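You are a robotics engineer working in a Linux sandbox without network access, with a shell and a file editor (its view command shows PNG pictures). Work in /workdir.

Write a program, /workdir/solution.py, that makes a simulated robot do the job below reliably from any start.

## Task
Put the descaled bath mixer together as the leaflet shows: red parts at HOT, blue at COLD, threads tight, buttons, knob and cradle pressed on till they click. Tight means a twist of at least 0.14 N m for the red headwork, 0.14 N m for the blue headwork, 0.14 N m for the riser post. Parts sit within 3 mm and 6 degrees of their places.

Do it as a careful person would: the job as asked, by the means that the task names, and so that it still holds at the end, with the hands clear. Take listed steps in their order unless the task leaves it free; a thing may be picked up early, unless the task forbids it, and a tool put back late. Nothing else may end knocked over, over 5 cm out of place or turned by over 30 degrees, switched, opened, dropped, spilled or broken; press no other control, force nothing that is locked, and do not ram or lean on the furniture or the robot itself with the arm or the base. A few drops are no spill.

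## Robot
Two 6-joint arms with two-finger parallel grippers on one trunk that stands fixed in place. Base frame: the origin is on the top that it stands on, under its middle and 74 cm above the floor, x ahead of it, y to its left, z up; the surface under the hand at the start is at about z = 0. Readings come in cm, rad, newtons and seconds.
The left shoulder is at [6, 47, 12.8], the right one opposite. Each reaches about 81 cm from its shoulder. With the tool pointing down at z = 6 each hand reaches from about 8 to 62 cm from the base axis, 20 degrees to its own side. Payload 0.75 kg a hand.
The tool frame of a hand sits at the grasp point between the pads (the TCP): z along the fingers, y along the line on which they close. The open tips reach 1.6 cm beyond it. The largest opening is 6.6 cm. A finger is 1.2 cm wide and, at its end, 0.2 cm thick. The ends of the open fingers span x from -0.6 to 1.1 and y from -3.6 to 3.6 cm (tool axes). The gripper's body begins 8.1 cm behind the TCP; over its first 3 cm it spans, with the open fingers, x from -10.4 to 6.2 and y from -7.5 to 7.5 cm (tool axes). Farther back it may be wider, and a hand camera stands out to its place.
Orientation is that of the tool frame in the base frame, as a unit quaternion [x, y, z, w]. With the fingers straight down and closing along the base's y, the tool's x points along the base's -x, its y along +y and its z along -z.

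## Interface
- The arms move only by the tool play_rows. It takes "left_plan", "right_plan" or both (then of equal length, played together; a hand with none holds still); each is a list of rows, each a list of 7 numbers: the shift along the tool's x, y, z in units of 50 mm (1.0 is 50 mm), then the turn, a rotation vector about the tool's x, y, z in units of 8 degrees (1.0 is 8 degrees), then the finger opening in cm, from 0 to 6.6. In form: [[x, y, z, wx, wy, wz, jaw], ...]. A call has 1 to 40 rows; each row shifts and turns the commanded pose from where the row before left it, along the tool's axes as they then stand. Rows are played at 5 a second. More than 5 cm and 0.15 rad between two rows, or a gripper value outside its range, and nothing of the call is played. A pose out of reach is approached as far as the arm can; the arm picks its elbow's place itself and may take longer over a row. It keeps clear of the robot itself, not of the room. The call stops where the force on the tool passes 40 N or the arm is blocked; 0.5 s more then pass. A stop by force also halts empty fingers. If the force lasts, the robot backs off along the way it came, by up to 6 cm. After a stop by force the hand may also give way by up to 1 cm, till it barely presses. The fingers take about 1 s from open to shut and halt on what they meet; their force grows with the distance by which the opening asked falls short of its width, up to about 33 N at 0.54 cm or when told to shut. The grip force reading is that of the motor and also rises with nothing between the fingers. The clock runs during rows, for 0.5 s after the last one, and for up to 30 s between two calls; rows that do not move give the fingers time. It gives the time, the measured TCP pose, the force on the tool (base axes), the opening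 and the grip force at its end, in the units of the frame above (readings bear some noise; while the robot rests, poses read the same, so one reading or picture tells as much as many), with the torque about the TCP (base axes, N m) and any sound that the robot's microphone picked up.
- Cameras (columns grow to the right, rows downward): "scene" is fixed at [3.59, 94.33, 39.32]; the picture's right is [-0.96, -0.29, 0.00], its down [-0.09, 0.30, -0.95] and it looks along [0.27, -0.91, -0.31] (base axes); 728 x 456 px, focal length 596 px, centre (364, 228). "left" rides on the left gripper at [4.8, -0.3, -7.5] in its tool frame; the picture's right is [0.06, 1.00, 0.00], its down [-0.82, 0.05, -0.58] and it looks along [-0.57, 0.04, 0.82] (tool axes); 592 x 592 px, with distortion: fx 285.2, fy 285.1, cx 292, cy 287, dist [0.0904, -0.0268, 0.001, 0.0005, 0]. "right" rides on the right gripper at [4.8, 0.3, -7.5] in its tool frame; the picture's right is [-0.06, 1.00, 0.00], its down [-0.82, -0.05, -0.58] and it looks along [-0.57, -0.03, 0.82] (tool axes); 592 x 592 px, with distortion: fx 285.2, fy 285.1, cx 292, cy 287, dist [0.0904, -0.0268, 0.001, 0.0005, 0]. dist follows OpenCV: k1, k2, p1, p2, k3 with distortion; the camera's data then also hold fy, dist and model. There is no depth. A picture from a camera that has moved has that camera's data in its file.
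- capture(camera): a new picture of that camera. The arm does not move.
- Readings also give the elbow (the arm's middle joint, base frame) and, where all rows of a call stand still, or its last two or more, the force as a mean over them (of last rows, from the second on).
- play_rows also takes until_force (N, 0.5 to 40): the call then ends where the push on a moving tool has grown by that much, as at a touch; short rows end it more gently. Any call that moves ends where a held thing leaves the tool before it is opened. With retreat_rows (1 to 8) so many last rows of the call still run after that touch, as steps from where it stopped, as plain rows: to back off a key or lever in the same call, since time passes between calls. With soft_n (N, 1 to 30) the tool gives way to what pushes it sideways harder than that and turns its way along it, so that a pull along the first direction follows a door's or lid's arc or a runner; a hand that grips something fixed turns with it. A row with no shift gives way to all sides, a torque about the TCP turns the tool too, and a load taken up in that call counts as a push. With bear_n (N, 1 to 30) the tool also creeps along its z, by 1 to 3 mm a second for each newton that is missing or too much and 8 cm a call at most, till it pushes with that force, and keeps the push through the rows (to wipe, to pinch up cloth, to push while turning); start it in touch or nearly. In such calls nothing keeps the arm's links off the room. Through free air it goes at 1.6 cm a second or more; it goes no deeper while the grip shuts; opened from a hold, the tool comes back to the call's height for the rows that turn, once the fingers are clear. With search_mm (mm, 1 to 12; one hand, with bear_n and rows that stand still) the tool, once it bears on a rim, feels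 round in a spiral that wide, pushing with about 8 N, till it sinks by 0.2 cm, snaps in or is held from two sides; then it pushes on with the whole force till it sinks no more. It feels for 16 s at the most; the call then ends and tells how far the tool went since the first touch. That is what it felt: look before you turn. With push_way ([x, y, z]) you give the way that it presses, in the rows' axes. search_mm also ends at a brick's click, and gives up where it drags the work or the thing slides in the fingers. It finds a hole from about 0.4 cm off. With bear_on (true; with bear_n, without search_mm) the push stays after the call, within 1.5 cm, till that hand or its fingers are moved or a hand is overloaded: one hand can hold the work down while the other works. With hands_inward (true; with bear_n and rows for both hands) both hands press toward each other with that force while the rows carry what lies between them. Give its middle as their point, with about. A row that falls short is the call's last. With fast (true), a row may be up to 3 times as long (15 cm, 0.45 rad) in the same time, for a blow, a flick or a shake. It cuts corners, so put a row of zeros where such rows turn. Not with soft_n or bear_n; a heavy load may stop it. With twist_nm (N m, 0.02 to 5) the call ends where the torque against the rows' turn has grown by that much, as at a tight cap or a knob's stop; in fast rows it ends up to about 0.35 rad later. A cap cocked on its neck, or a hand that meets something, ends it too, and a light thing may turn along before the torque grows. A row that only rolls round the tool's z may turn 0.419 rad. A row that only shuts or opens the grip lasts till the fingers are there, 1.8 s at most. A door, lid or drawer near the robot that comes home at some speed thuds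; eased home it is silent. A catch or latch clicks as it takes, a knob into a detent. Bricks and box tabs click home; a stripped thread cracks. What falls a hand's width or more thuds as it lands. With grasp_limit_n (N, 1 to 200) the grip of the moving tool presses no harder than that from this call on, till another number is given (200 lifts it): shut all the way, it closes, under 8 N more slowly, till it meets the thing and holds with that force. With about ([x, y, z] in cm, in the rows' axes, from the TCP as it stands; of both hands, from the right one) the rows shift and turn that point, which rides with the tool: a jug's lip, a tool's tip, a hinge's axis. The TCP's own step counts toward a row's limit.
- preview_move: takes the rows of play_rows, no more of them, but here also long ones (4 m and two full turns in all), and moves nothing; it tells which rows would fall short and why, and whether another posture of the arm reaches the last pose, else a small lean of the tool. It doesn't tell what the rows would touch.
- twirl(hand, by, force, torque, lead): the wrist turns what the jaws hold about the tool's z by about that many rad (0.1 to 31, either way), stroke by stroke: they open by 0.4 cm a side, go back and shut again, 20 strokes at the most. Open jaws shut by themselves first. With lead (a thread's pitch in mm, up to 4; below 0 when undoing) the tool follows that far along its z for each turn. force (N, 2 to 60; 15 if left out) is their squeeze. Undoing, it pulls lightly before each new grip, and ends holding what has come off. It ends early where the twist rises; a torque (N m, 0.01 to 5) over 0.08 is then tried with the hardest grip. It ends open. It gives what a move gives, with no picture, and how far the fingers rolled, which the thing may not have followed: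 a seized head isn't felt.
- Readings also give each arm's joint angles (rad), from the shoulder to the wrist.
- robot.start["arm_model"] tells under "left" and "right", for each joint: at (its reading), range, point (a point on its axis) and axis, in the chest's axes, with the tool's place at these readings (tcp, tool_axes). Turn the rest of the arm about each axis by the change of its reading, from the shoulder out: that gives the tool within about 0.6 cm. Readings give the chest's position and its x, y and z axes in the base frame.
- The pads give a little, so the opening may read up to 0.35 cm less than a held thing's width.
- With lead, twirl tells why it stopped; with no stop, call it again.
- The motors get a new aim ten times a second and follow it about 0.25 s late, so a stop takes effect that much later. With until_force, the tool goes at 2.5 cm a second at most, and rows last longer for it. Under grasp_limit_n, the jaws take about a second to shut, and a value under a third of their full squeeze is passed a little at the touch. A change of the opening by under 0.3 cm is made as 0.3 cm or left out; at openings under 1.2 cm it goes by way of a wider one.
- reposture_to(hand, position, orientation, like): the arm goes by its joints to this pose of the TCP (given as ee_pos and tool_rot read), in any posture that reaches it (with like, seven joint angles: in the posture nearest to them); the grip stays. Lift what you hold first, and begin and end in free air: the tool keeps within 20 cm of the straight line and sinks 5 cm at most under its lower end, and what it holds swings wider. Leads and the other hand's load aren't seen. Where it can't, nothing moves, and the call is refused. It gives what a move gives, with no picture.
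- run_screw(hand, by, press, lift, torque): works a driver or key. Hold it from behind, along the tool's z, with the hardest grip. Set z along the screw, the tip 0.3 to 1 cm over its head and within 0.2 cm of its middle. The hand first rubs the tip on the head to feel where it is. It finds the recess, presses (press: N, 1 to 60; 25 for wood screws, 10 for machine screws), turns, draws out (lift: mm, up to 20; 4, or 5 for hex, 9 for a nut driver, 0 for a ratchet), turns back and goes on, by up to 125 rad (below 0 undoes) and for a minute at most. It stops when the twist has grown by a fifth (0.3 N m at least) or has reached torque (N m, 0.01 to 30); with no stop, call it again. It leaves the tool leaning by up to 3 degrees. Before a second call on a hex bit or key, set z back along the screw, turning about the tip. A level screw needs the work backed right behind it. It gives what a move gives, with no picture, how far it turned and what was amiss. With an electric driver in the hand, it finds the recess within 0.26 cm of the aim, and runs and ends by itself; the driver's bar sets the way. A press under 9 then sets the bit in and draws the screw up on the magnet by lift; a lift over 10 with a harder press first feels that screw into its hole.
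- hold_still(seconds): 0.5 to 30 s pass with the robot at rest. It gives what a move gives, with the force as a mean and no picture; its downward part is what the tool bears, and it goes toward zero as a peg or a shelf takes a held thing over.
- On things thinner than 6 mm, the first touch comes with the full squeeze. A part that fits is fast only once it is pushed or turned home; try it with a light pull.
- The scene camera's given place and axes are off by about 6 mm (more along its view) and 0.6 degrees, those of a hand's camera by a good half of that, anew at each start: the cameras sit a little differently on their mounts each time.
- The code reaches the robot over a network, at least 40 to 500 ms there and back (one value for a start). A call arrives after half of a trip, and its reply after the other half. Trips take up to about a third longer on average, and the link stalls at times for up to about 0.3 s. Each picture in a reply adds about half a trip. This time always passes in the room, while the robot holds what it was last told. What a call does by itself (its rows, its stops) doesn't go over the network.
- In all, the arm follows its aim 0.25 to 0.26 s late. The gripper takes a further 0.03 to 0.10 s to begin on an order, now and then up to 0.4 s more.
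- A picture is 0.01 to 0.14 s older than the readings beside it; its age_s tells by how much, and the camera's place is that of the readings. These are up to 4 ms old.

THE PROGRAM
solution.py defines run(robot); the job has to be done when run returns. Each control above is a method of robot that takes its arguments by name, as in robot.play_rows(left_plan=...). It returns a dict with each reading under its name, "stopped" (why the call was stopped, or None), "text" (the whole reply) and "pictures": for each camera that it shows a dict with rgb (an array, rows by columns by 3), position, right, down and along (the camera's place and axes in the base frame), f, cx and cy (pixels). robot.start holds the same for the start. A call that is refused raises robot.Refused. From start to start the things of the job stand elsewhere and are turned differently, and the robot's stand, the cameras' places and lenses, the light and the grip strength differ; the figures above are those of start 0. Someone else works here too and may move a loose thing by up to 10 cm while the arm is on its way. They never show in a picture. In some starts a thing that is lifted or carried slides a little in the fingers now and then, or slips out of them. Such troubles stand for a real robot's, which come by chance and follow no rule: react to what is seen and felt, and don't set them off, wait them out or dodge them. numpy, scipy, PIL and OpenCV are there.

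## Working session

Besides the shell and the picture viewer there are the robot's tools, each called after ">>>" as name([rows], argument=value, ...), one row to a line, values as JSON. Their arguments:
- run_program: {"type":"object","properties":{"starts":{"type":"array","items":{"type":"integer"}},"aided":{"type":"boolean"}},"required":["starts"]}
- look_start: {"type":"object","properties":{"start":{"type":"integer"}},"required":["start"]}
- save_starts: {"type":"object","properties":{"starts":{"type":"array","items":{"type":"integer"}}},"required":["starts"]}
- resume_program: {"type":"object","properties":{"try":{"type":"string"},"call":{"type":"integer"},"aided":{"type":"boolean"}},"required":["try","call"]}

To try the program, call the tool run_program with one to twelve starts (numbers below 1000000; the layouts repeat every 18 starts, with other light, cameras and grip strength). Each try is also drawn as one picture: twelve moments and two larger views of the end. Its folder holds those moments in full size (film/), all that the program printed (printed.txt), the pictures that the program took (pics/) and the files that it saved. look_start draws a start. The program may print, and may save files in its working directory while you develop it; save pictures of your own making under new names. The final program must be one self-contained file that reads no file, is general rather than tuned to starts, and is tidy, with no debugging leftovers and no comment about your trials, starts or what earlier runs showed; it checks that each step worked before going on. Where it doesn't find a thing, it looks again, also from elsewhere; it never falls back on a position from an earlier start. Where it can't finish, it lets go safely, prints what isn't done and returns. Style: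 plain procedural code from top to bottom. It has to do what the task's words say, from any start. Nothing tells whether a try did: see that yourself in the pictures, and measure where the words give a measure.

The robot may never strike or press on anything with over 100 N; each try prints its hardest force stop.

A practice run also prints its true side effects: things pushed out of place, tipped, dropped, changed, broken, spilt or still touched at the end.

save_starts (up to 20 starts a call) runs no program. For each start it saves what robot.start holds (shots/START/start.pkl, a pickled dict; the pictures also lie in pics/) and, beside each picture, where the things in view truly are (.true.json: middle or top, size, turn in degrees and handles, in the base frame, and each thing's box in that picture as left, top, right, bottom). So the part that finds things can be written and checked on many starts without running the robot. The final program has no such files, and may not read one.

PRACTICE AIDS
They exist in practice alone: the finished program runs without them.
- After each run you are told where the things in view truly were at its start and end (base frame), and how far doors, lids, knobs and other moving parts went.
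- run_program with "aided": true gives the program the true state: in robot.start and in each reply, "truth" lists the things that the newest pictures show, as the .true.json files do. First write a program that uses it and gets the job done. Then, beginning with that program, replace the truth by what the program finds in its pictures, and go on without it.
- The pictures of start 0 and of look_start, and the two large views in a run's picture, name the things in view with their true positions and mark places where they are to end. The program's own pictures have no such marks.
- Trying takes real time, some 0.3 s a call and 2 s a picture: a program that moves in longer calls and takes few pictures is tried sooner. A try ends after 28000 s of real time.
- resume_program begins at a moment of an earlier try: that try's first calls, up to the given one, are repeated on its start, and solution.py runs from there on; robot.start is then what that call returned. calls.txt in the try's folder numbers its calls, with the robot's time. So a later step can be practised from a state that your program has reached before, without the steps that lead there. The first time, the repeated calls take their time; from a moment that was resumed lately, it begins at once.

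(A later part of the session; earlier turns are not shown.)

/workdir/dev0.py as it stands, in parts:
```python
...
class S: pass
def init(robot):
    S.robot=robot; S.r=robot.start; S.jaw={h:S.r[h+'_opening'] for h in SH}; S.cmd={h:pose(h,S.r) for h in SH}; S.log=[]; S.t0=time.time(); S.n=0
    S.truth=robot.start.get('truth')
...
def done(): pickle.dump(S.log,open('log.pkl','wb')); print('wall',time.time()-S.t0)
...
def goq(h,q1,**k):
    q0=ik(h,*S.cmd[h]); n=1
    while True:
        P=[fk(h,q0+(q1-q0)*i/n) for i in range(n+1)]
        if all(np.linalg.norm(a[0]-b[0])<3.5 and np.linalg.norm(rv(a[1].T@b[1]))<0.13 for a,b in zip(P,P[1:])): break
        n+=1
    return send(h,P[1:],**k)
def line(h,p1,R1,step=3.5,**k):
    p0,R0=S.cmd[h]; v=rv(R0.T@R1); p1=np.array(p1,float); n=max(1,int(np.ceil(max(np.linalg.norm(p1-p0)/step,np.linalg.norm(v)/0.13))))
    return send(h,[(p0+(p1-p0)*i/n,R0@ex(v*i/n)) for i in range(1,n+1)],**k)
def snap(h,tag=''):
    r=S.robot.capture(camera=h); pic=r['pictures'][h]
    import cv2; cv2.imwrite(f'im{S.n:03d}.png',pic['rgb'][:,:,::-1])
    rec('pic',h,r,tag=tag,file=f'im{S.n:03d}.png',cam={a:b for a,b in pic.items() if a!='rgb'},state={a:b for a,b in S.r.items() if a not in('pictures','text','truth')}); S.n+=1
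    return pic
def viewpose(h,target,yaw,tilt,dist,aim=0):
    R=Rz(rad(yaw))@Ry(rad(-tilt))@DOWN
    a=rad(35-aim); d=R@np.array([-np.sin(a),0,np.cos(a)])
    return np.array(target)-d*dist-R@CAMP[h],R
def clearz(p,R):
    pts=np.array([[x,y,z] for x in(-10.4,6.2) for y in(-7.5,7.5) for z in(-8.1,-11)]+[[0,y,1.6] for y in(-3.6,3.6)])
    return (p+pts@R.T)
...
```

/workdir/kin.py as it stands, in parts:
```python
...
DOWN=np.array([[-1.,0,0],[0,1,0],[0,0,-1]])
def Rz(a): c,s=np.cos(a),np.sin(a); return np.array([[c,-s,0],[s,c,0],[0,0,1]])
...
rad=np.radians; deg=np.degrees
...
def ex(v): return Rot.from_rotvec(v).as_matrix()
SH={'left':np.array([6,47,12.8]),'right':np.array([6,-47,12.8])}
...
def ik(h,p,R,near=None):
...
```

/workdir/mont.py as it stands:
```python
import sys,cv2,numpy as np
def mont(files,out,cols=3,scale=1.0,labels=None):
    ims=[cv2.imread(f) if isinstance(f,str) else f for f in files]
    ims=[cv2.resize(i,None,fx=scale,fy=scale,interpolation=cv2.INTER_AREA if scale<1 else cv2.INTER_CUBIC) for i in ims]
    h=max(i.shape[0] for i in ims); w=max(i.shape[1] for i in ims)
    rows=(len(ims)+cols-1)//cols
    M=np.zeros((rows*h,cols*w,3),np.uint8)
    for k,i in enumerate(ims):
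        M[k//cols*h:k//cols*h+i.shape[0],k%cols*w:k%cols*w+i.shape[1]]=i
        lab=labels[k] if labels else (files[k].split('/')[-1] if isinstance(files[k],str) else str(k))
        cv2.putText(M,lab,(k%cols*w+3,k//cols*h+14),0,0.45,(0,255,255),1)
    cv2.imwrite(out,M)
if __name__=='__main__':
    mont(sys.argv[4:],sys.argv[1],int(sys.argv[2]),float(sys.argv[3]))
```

View /workdir/v/a.png

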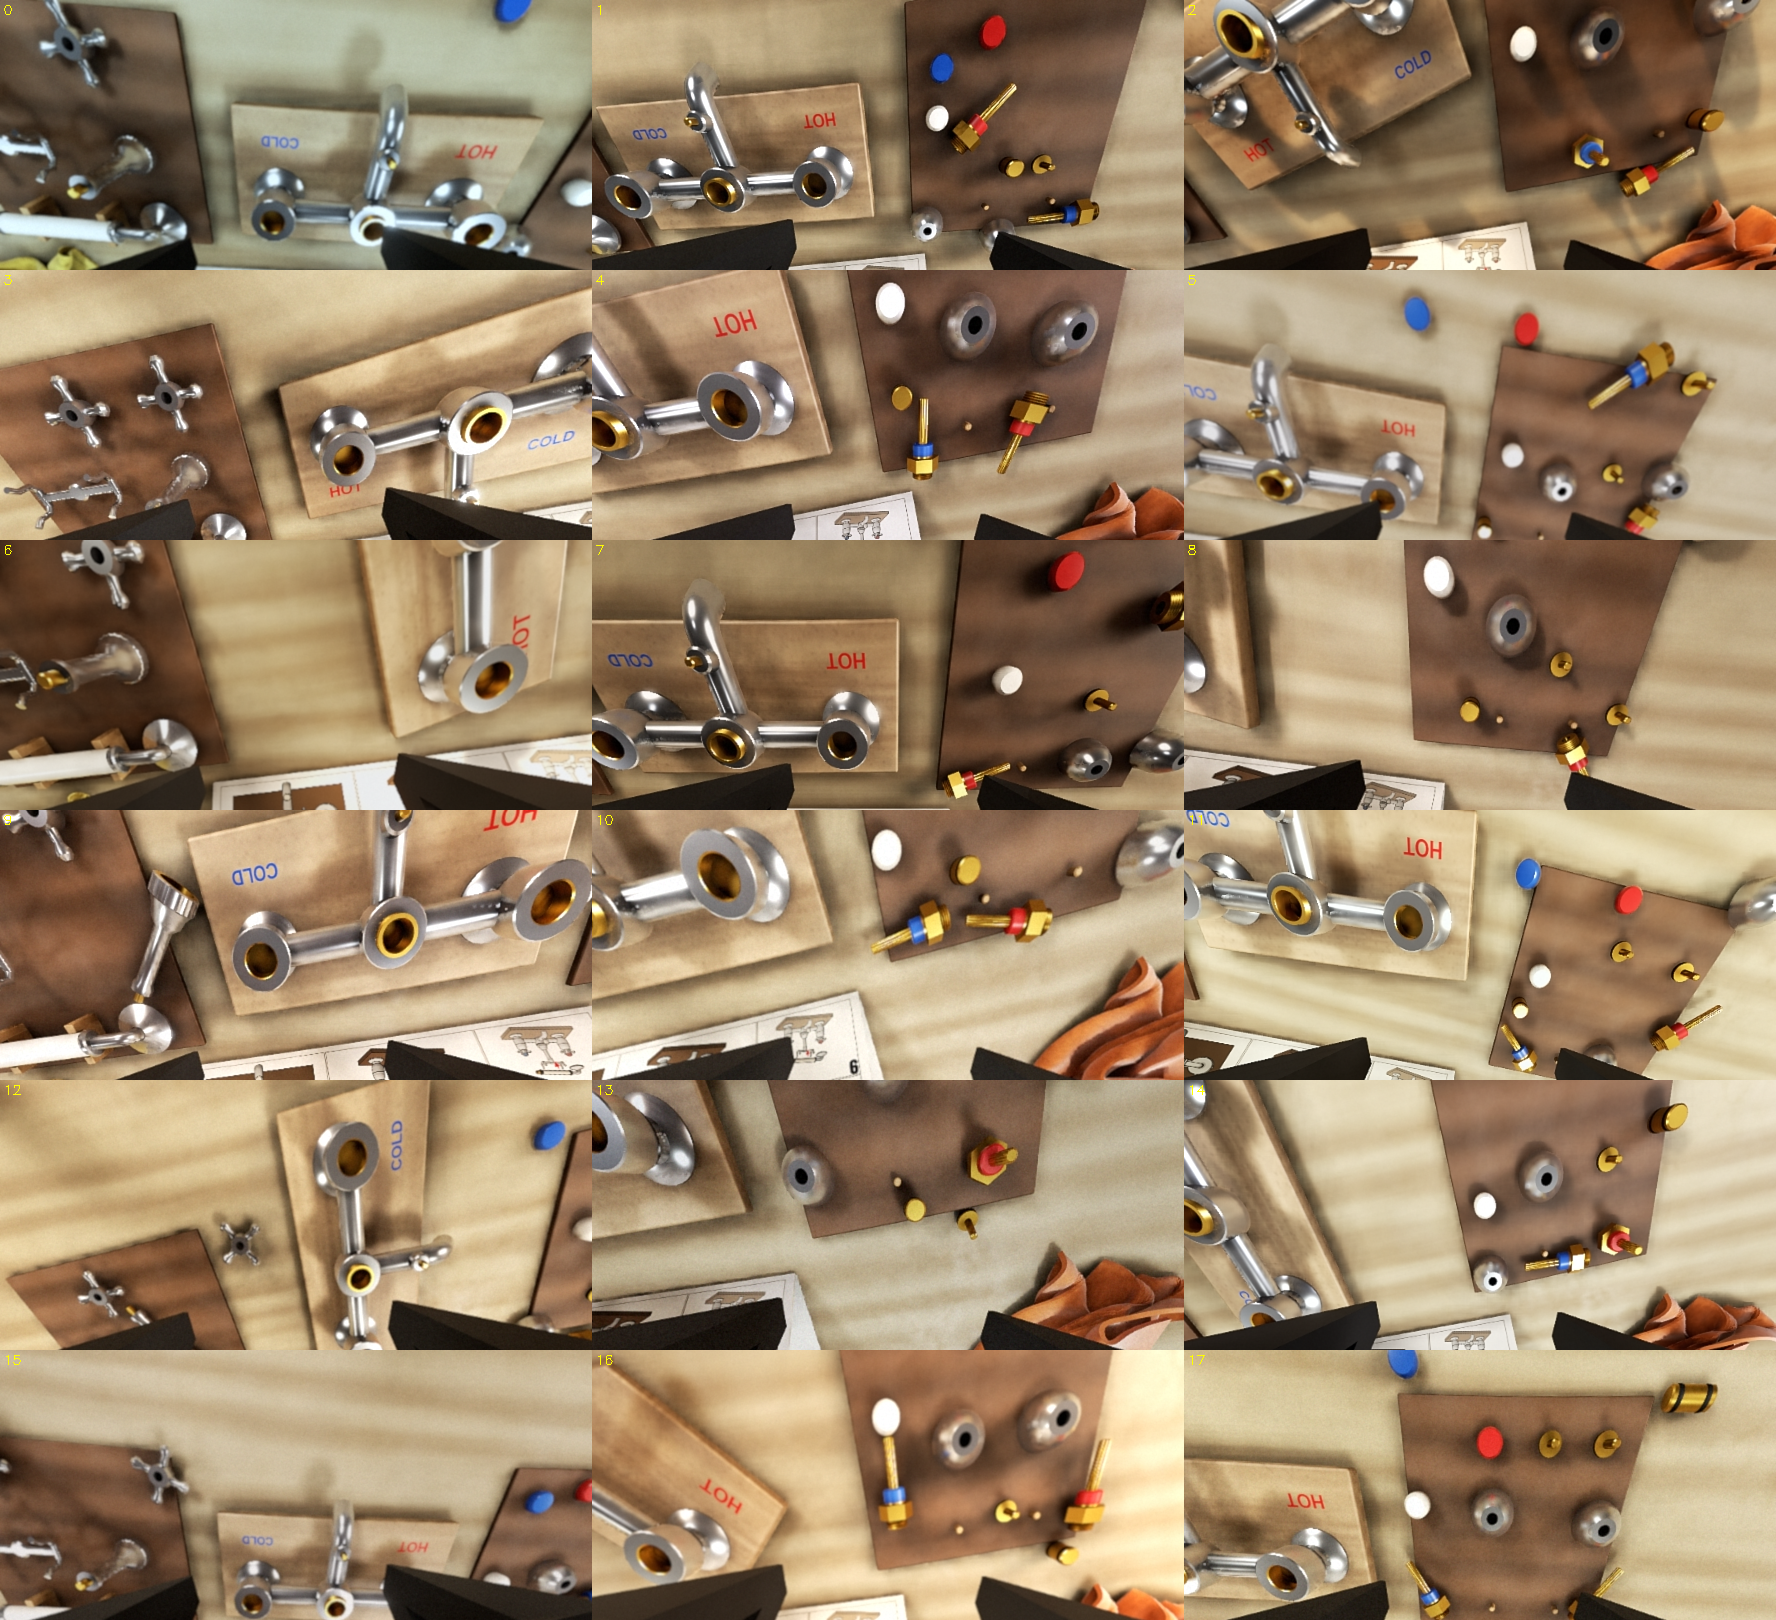

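```bash
cd /workdir; cat > solution.py <<'E'
import sys; sys.path.insert(0,'/workdir')
from dev0 import *
def run(robot):
    init(robot)
    park={'left':np.array([22,42,26.]),'right':np.array([22,-42,26.])}
    rng=np.random.default_rng(1)
    for h in SH: goq(h,ik(h,park[h],DOWN))
    T=list(S.truth)
    def ok(h,p,R):
        q=ik(h,p,R); P=clearz(p,R)
        if q is None or q[2]<0.45 or q[2]>2.5 or q[4]<0.4 or q[4]>2.1 or abs(q[3])>1.4 or P[:8,2].min()<9 or (P[:,0]-0.5*P[:,2]).max()>45: return None
        G=p+np.array([[x,y,z] for x in(-1,1.5) for y in(-5,-3.5,3.5,5) for z in(1.6,-2,-5)]+[[x,y,-8] for x in(-10,-5,0,6) for y in(-7,0,7)])@R.T
        for t in T:
            if 'leaflet' in t['name'] or 'board' in t['name']: continue
            c=np.array(t['centre']); s=np.array(t['size'])/2
            if t['tilt']>40: s=np.array([s.max(),s.max(),2])
            L=np.abs((G-c)@Rz(rad(t['yaw'])))
            if (L<s+2.0).all(1).any(): return None
        return q if G[:,2].min()>3.5 else None
    for h in SH:
        for t in sorted(T,key=lambda t:t['centre'][0]):
            c=np.array(t['centre'])
            if 'mixer' in t['name'] or 'board' in t['name'] or (c[1]>0)!=(h=='left'): continue
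            big=max(t['size'])>8; got=0
            for k in range(3000):
                tilt=[-10,25,30,10,20][got]
                p,R=viewpose(h,c,rng.uniform(-150,150),tilt,rng.uniform(11,13)+k/200+3*big+(2 if tilt<0 else 0),rng.uniform(0,12))
                q=ok(h,p,R)
                if q is None: continue
                p0,R0=S.cmd[h]
                for a,b in ((p0,R0),(p,R)):
                    for z in (19,17,15,13):
                        q2=ik(h,np.r_[a[:2],max(z,a[2])],b)
                        if q2 is not None: goq(h,q2); break
                goq(h,q); snap(h,t['name']); S.log[-1]['thing']=t; got+=1
                if got>=(3 if h=='left' else 5): break
        p0,R0=S.cmd[h]; line(h,p0+[0,0,5],R0)
        goq(h,ik(h,park[h],DOWN))
    done()
E
```

```text
(no output)
```

>>> run_program(starts=[1,14], aided=true)

```text
start 1: the program ran to its end; ended at 370 s after 226 calls; force stops 0; side effects: none; picture: runs/006_start1/film.png
truly, at the start (base frame, cm): bath mixer body middle [31.0, 1.8, 4.6], turned -80.0 degrees; washer jumper middle [28.9, 33.8, 2.3], turned -1.0 degrees; bell shroud middle [37.3, 31.7, 2.1], turned -161.0 degrees; washer jumper middle [12.0, 27.8, 0.6], turned -87.0 degrees; bell shroud middle [36.5, 22.8, 2.4], turned -154.0 degrees; diverter piston middle [29.2, 30.3, 2.4], turned -96.0 degrees; cross handle middle [28.7, -21.3, 1.8], turned -79.0 degrees; cross handle middle [25.7, -32.5, 1.3], turned -37.0 degrees; shower handset middle [43.9, -26.0, 3.4], turned -79.0 degrees; red headwork middle [25.2, 26.5, 2.1], turned 141.0 degrees; red index button middle [19.1, 25.6, 1.5], turned -80.0 degrees; blue headwork middle [33.8, 37.5, 2.1], turned -72.0 degrees; blue index button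 middle [21.7, 21.7, 1.5], turned 103.0 degrees; diverter knob middle [25.5, 22.0, 1.9], turned -80.0 degrees; riser post middle [35.5, -22.5, 2.1], turned 122.0 degrees; handset cradle middle [37.5, -32.3, 3.1], turned -79.0 degrees
truly, at the end (base frame, cm): bath mixer body middle [31.0, 1.8, 4.6], turned -80.0 degrees; washer jumper middle [28.9, 33.8, 2.3], turned -1.0 degrees; bell shroud middle [37.3, 31.7, 2.1], turned -161.0 degrees; washer jumper middle [12.0, 27.8, 0.6], turned -87.0 degrees; bell shroud middle [36.5, 22.8, 2.4], turned -154.0 degrees; diverter piston middle [29.2, 30.3, 2.4], turned -96.0 degrees; cross handle middle [28.7, -21.3, 1.8], turned -79.0 degrees; cross handle middle [25.7, -32.5, 1.3], turned -37.0 degrees; shower handset middle [43.9, -26.0, 3.4], turned -79.0 degrees; red headwork middle [25.2, 26.5, 2.1], turned 141.0 degrees; red index button middle [19.1, 25.6, 1.5], turned -80.0 degrees; blue headwork middle [33.8, 37.5, 2.1], turned -72.0 degrees; blue index button middle [21.7, 21.7, 1.5], turned 103.0 degrees; diverter knob middle [25.5, 22.0, 1.9], turned -80.0 degrees; riser post middle [35.5, -22.5, 2.1], turned 122.0 degrees; handset cradle middle [37.5, -32.3, 3.1], turned -79.0 degrees
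wall 661.6097936630249

start 14: the program ran to its end; ended at 355 s after 226 calls; force stops 0; side effects: none; picture: runs/006_start14/film.png
truly, at the start (base frame, cm): bath mixer body middle [30.3, -5.4, 4.6], turned 9.0 degrees; washer jumper middle [17.1, 29.2, 2.3], turned -162.0 degrees; bell shroud middle [36.5, 20.6, 2.4], turned 23.0 degrees; washer jumper middle [26.3, 31.3, 2.3], turned 38.0 degrees; bell shroud middle [27.5, 25.1, 2.4], turned -79.0 degrees; diverter piston middle [23.7, 35.1, 2.4], turned -109.0 degrees; cross handle middle [28.7, -21.7, 1.8], turned 113.0 degrees; cross handle middle [29.6, -34.9, 1.8], turned 76.0 degrees; shower handset middle [44.4, -28.3, 3.4], turned -82.0 degrees; red headwork middle [33.0, 33.3, 4.2], turned -79.0 degrees; red index button middle [15.7, 19.2, 1.0], turned -89.0 degrees; blue headwork middle [35.1, 27.7, 2.1], turned -78.0 degrees; blue index button middle [17.7, 6.8, 0.7], turned -158.0 degrees; diverter knob middle [29.6, 19.7, 1.9], turned 144.0 degrees; riser post middle [36.1, -22.9, 6.2], turned -82.0 degrees; handset cradle middle [37.7, -34.3, 3.1], turned -82.0 degrees
truly, at the end (base frame, cm): bath mixer body middle [30.3, -5.4, 4.6], turned 9.0 degrees; washer jumper middle [17.1, 29.2, 2.3], turned -162.0 degrees; bell shroud middle [36.5, 20.6, 2.4], turned 23.0 degrees; washer jumper middle [26.3, 31.3, 2.3], turned 38.0 degrees; bell shroud middle [27.5, 25.1, 2.4], turned -79.0 degrees; diverter piston middle [23.7, 35.1, 2.4], turned -109.0 degrees; cross handle middle [28.7, -21.7, 1.8], turned 113.0 degrees; cross handle middle [29.6, -34.9, 1.8], turned 76.0 degrees; shower handset middle [44.4, -28.3, 3.4], turned -82.0 degrees; red headwork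 middle [33.0, 33.3, 4.2], turned -79.0 degrees; red index button middle [15.7, 19.2, 1.0], turned -89.0 degrees; blue headwork middle [35.1, 27.7, 2.1], turned -78.0 degrees; blue index button middle [17.7, 6.8, 0.7], turned -158.0 degrees; diverter knob middle [29.6, 19.7, 1.9], turned 144.0 degrees; riser post middle [36.1, -22.9, 6.2], turned -82.0 degrees; handset cradle middle [37.7, -34.3, 3.1], turned -82.0 degrees
wall 620.740017414093
```

```bash
cd /workdir; cat > crops.py <<'E'
import pickle,sys,cv2
from kin import *
from mont import mont
def proj(cam,P):
    X=(np.atleast_2d(P)-cam['position'])@np.array([cam['right'],cam['down'],cam['along']]).T
    return cv2.projectPoints(X,np.zeros(3),np.zeros(3),np.array([[cam['f'],0,cam['cx']],[0,cam['fy'],cam['cy']],[0,0,1]]),cam['dist'])[0][:,0],X[:,2]
if __name__=='__main__':
    ims=[];lab=[]
    for run in sys.argv[2:]:
        for d in pickle.load(open(f'runs/{run}/log.pkl','rb')):
            if d['kind']=='pic' and any(n in d['tag'] for n in sys.argv[1].split(',')):
                u,z=proj(d['cam'],d['thing']['centre']); s=(max(d['thing']['size'])*0.6+1.0)*285/z[0]
                im=cv2.imread(f'runs/{run}/'+d['file']); k=145/s
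                ims.append(cv2.warpAffine(im,np.array([[-k,0,145+k*u[0,0]],[0,-k,145+k*u[0,1]]]),(290,290),flags=cv2.INTER_CUBIC)); lab.append(run[4:]+' '+d['file'][2:5])
    mont(ims,'v/a.png',6,1,lab)
E
python3 crops.py jumper,piston,headwork,knob 006_start1 006_start14
```

```text
(no output)
```

View /workdir/v/a.png

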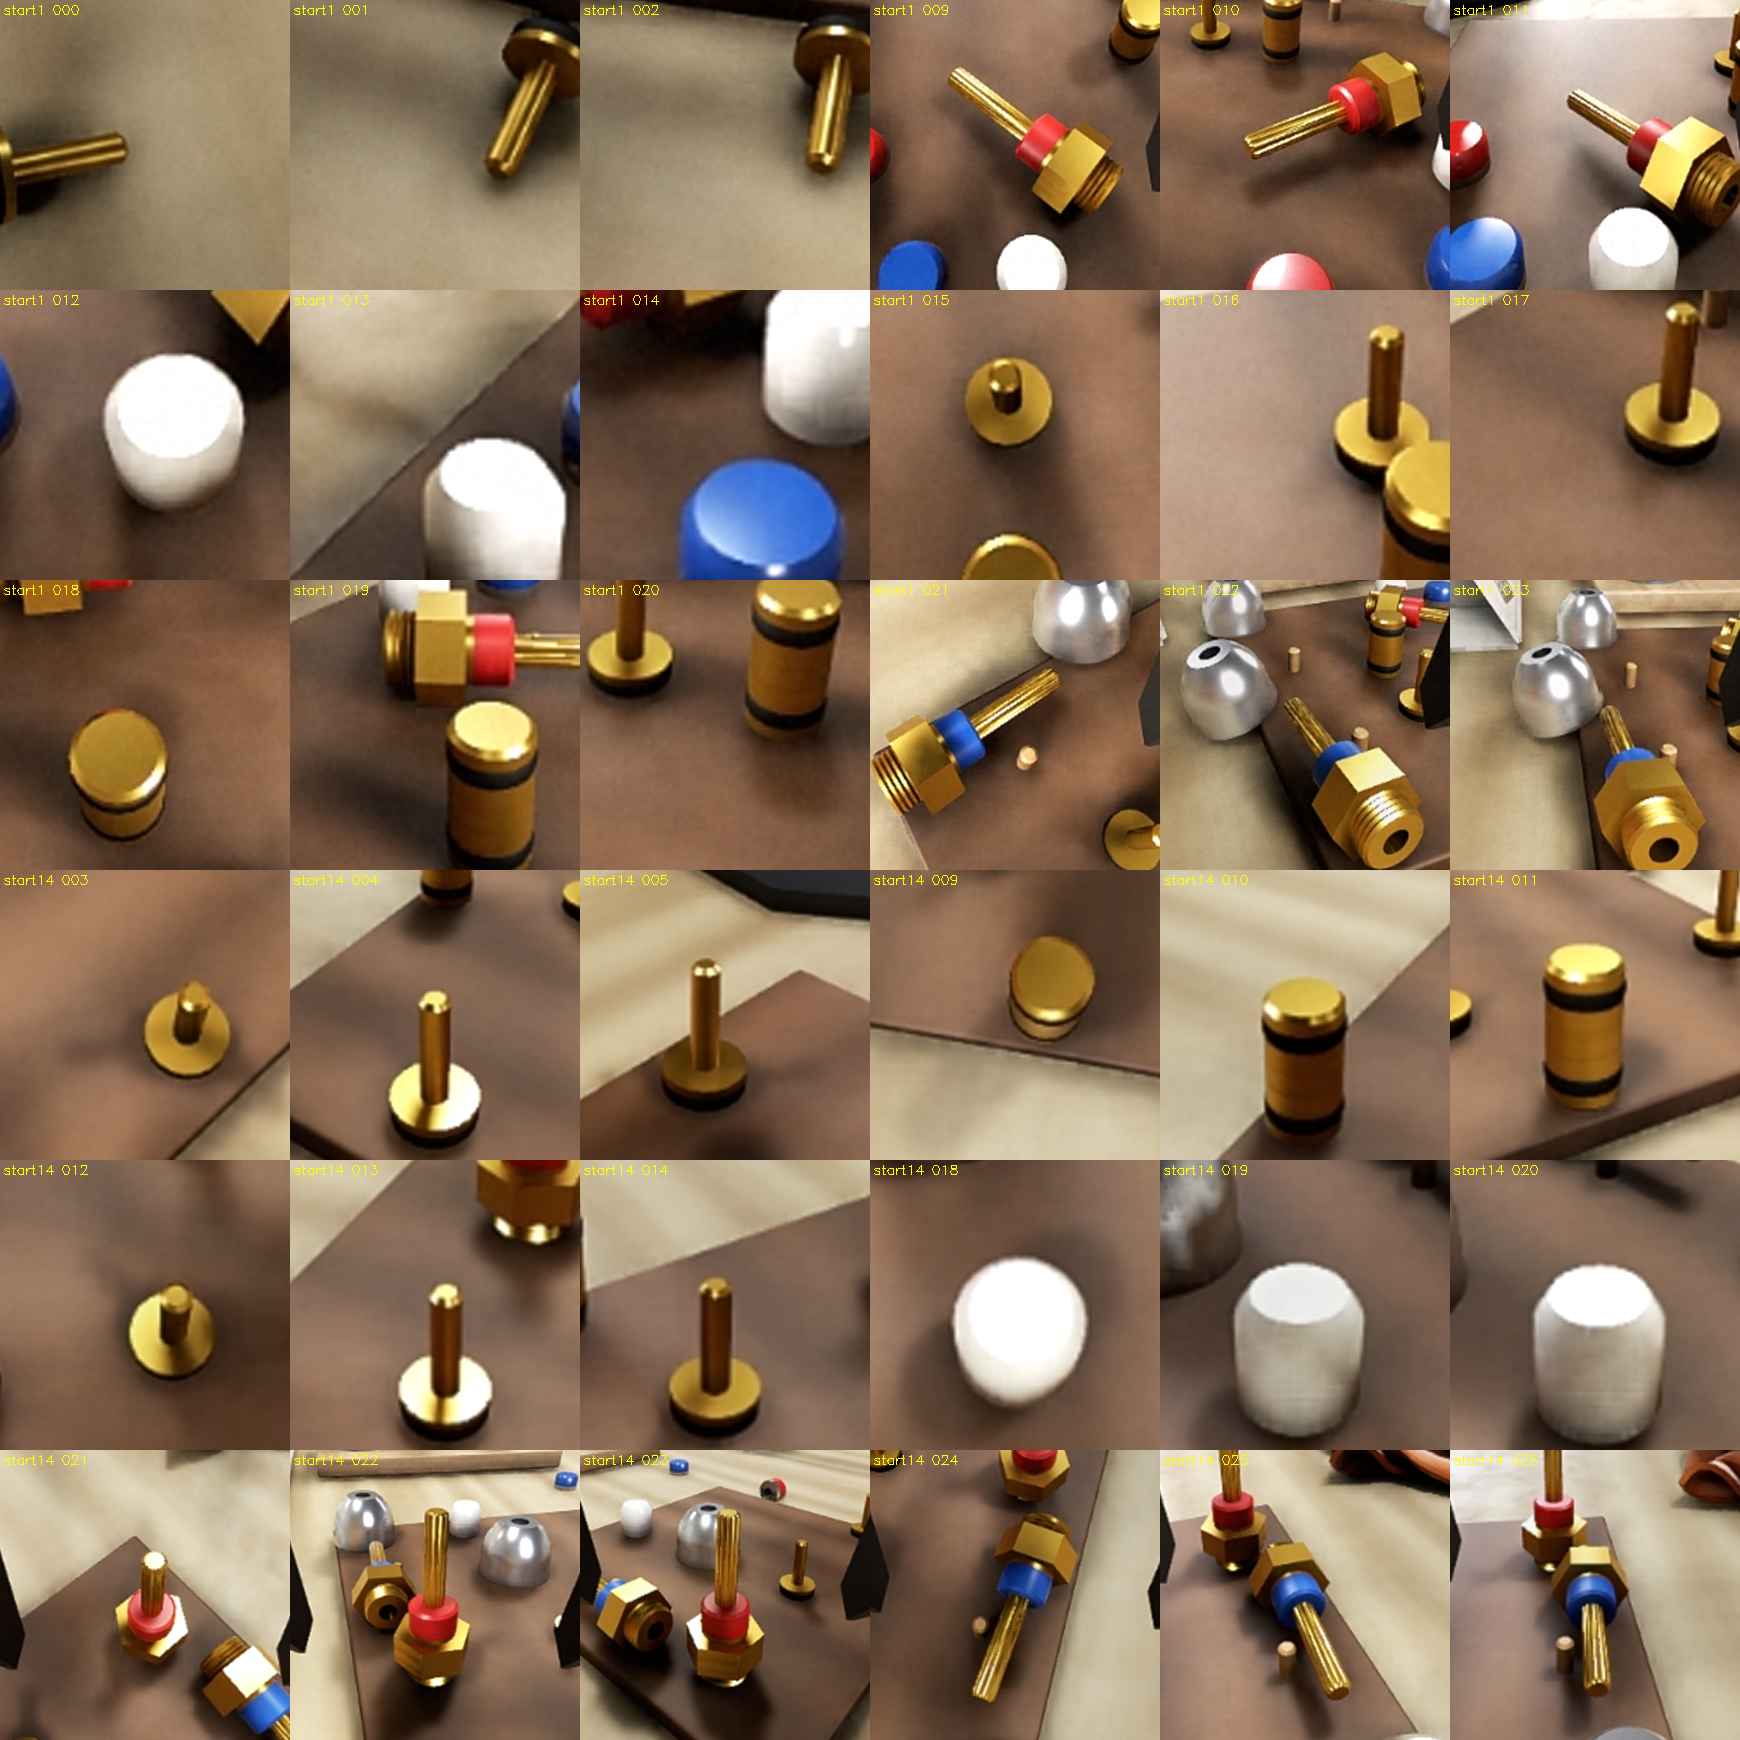

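```bash
cd /workdir
python3 crops.py button,shroud,handle,riser,cradle,shower 006_start14
```

```text
(no output)
```

View /workdir/v/a.png

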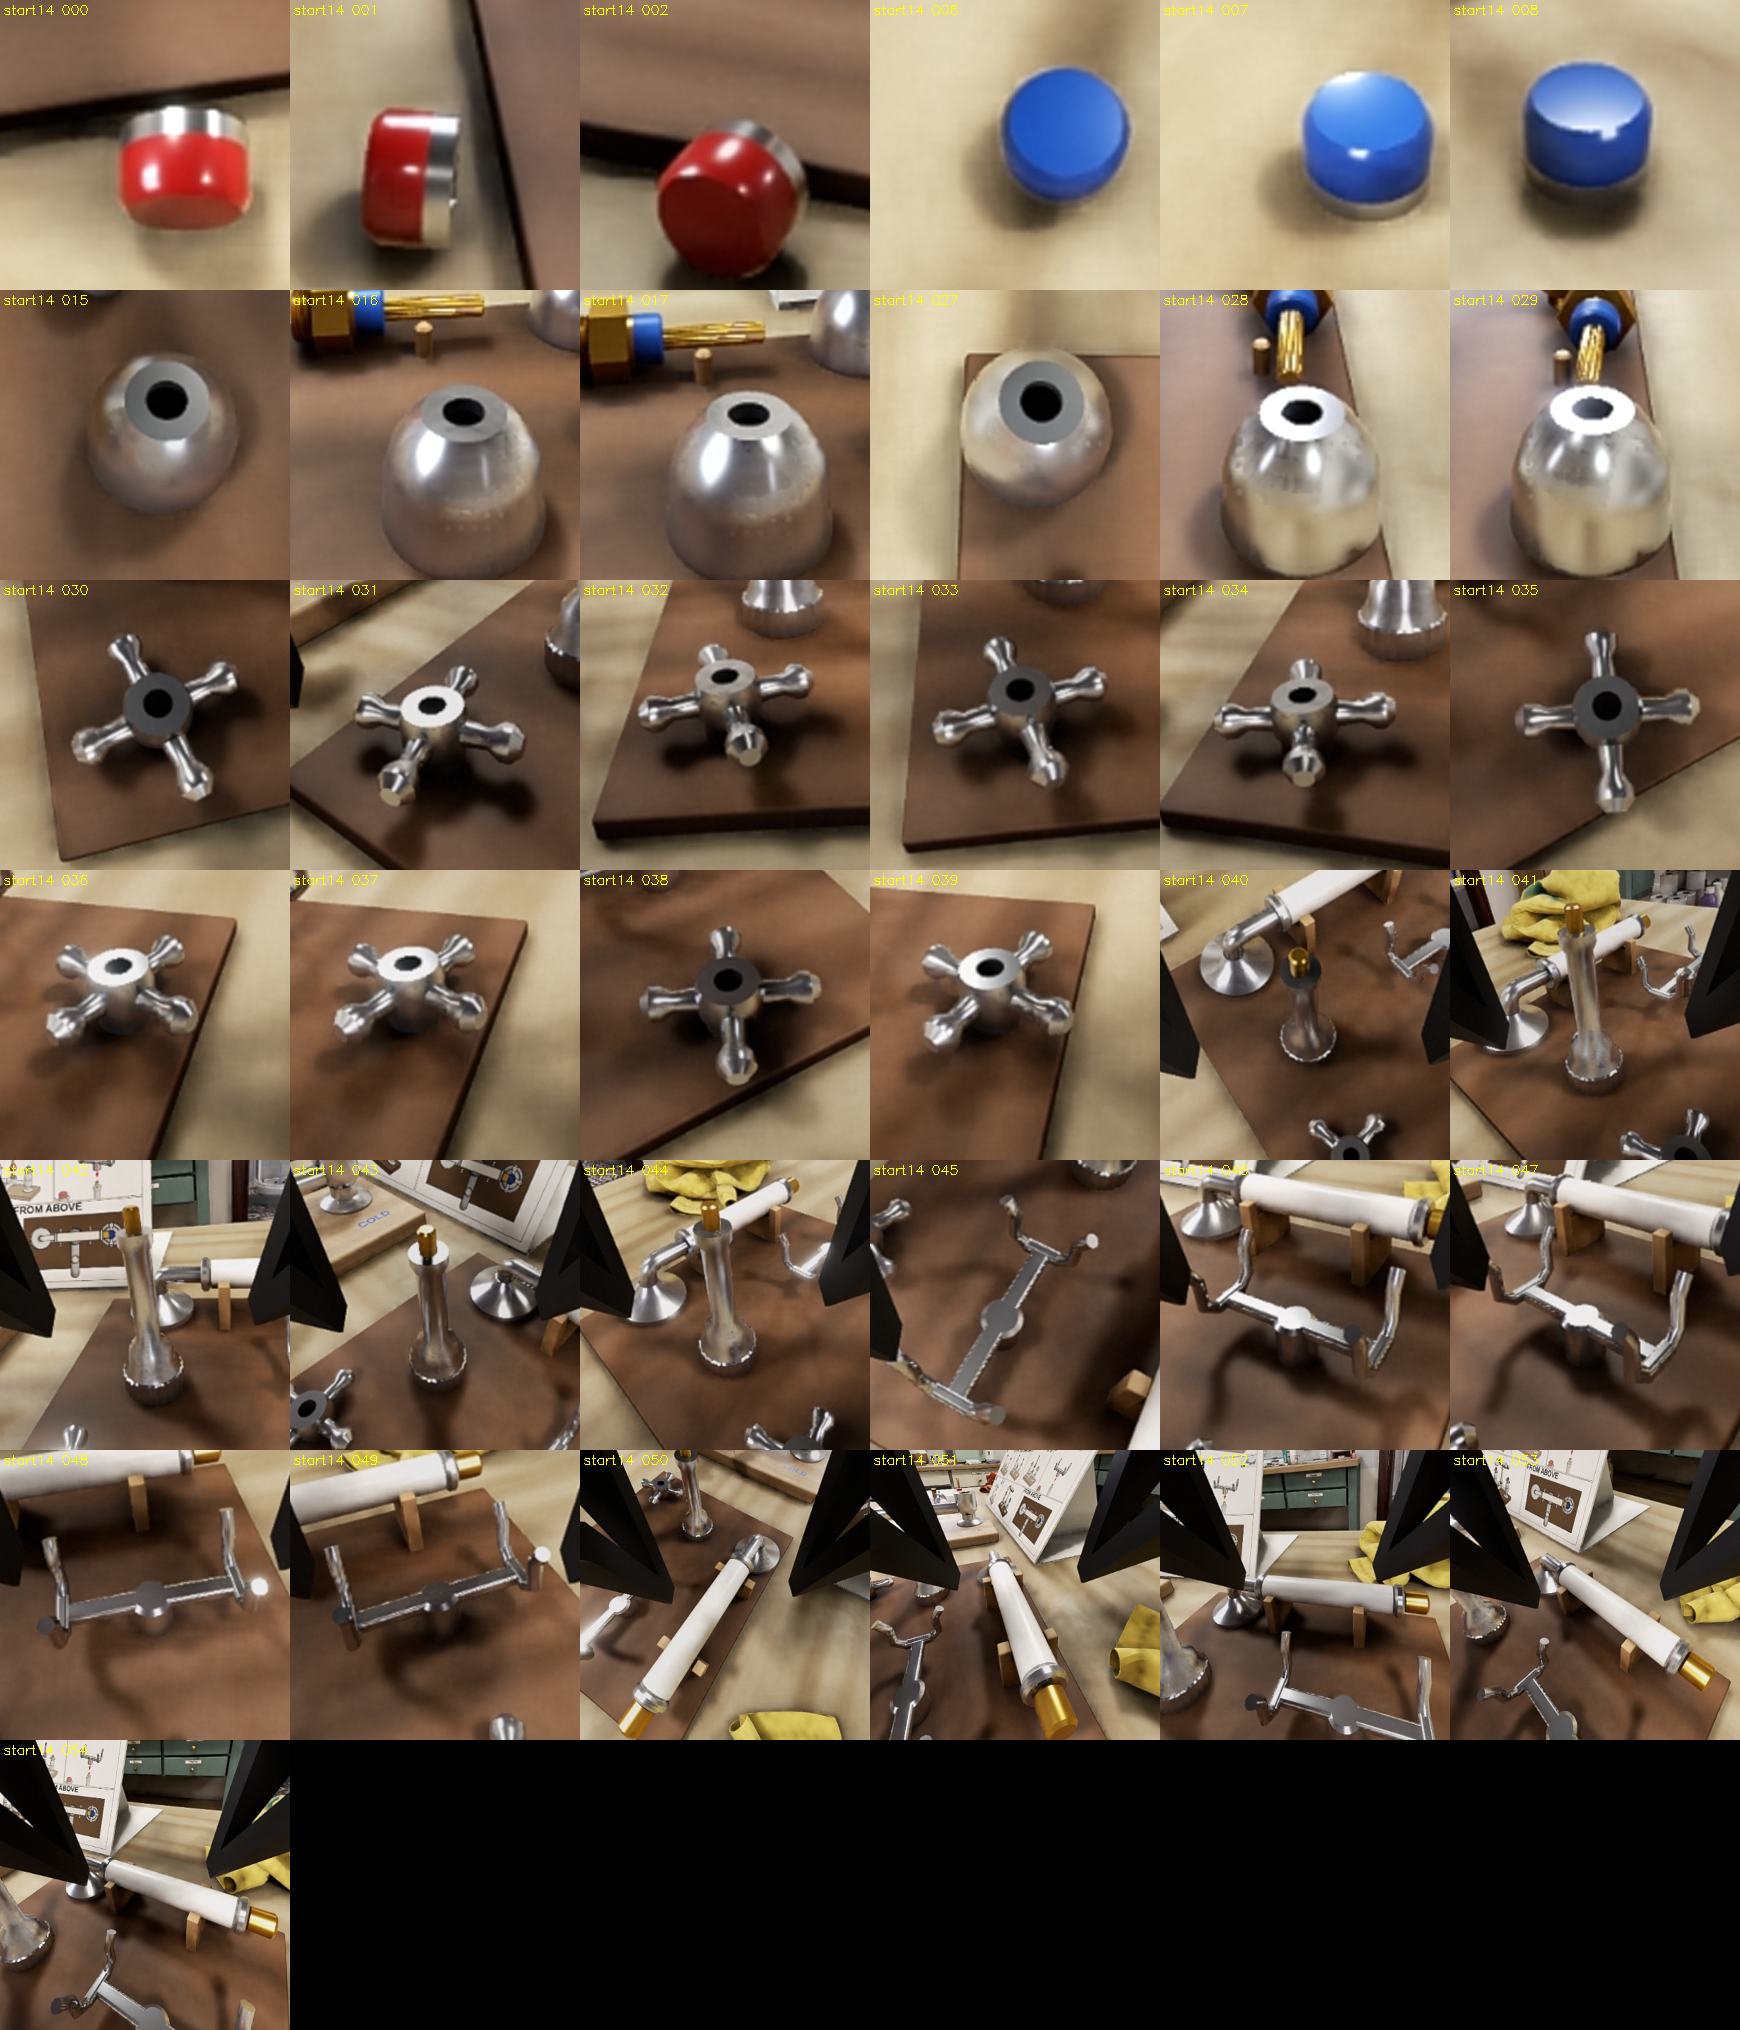

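```bash
cd /workdir; cat > boot.py <<'E'
import pickle,cv2
from kin import *
from crops import proj
from scipy.optimize import least_squares
L=[d for d in pickle.load(open('runs/005_start0/log.pkl','rb')) if d['kind']=='pic']
obs={0:dict(cb=(251,83),cf=(416,157),hf=(292,431),hb=(163,397),cp=(302,171),bo=(250,317),hp=(210,427),pin=(333,346)),
4:dict(bo=(133,120),hp=(249,267),pin=(260,70),hf=(374,227)),16:dict(bo=(368,241),cp=(351,337),pin=(250,248),cf=(259,297)),
12:dict(bo=(313,153),pin=(170,27),cf=(90,148)),20:dict(bo=(372,208),pin=(292,266),hf=(118,73),cf=(349,322),hp=(262,30)),
24:dict(bo=(192,186),pin=(275,246),cf=(474,48)),30:dict(cp=(200,120),bo=(251,281),hp=(276,348),pin=(339,282),hf=(359,319)),38:dict(bo=(308,118),cp=(223,312),pin=(159,33),cb=(282,353))}
def pts(g):
    zb,yb,yf,xp,zp,yp,zpin=g
    return dict(cb=(13.5,yb,zb),cf=(13.5,yf,zb),hf=(-13.5,yf,zb),hb=(-13.5,yb,zb),cp=(xp,0,zp),hp=(-xp,0,zp),bo=(0,0,9.25),pin=(0,yp,zpin))
def res(x):
    P=pts(x[:7]); R=Rz(rad(-94)); t=np.array([x[7],x[8],0]); out=[]
    for k,(i,o) in enumerate(obs.items()):
        c=dict(L[i]['cam']); d=x[9+6*k:15+6*k]; E=ex(d[3:]); c['position']=c['position']+d[:3]
        for a in('right','down','along'): c[a]=E@c[a]
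        for n,u in o.items(): out+=list(proj(c,R@np.array(P[n])+t)[0][0]-u)
        out+=list(d[:3]/1.0)+list(d[3:]/0.05)
    return np.array(out)
s=least_squares(res,np.r_[1.8,4,-8,9,8,-5.5,9,36,4,np.zeros(48)])
print(s.x[:9],np.std(s.fun)); D=s.x[9:].reshape(-1,6); D[:,3:]=deg(D[:,3:]); print(D)
E
python3 boot.py; python3 - <<'E'
from mont import *
a=cv2.imread('runs/006_start14/im043.png')
mont([cv2.imread(f)[::-1,::-1][y:y+300,x:x+400].copy() for f,x,y in (('runs/005_start11/im010.png',100,250),('runs/005_start2/im010.png',100,250),('runs/005_start2/im034.png',100,250),('runs/005_start11/im034.png',100,250))],'v/a.png',2,2)
E
```

```text
[ 2.66  4.8  -8.09  9.3   8.9  -5.68  9.66 36.09  3.93] 0.9317267272928252
[[ 0.29  0.13  0.85 -1.91  1.65  5.46]
 [ 0.2  -0.25  0.57 -3.39 -3.01  6.76]
 [-0.49 -0.57  0.33 -2.79  2.55  6.14]
 [-0.28 -1.08  0.86 -3.3   2.49  5.25]
 [-0.6   0.18  0.48 -3.23  1.24  6.26]
 [ 0.8   0.32  0.39 -2.57 -2.47  4.08]
 [ 0.56  0.2   0.68 -2.83 -4.41  7.02]
 [-0.49  1.08 -0.18 -4.44 -3.02  4.6 ]]
```

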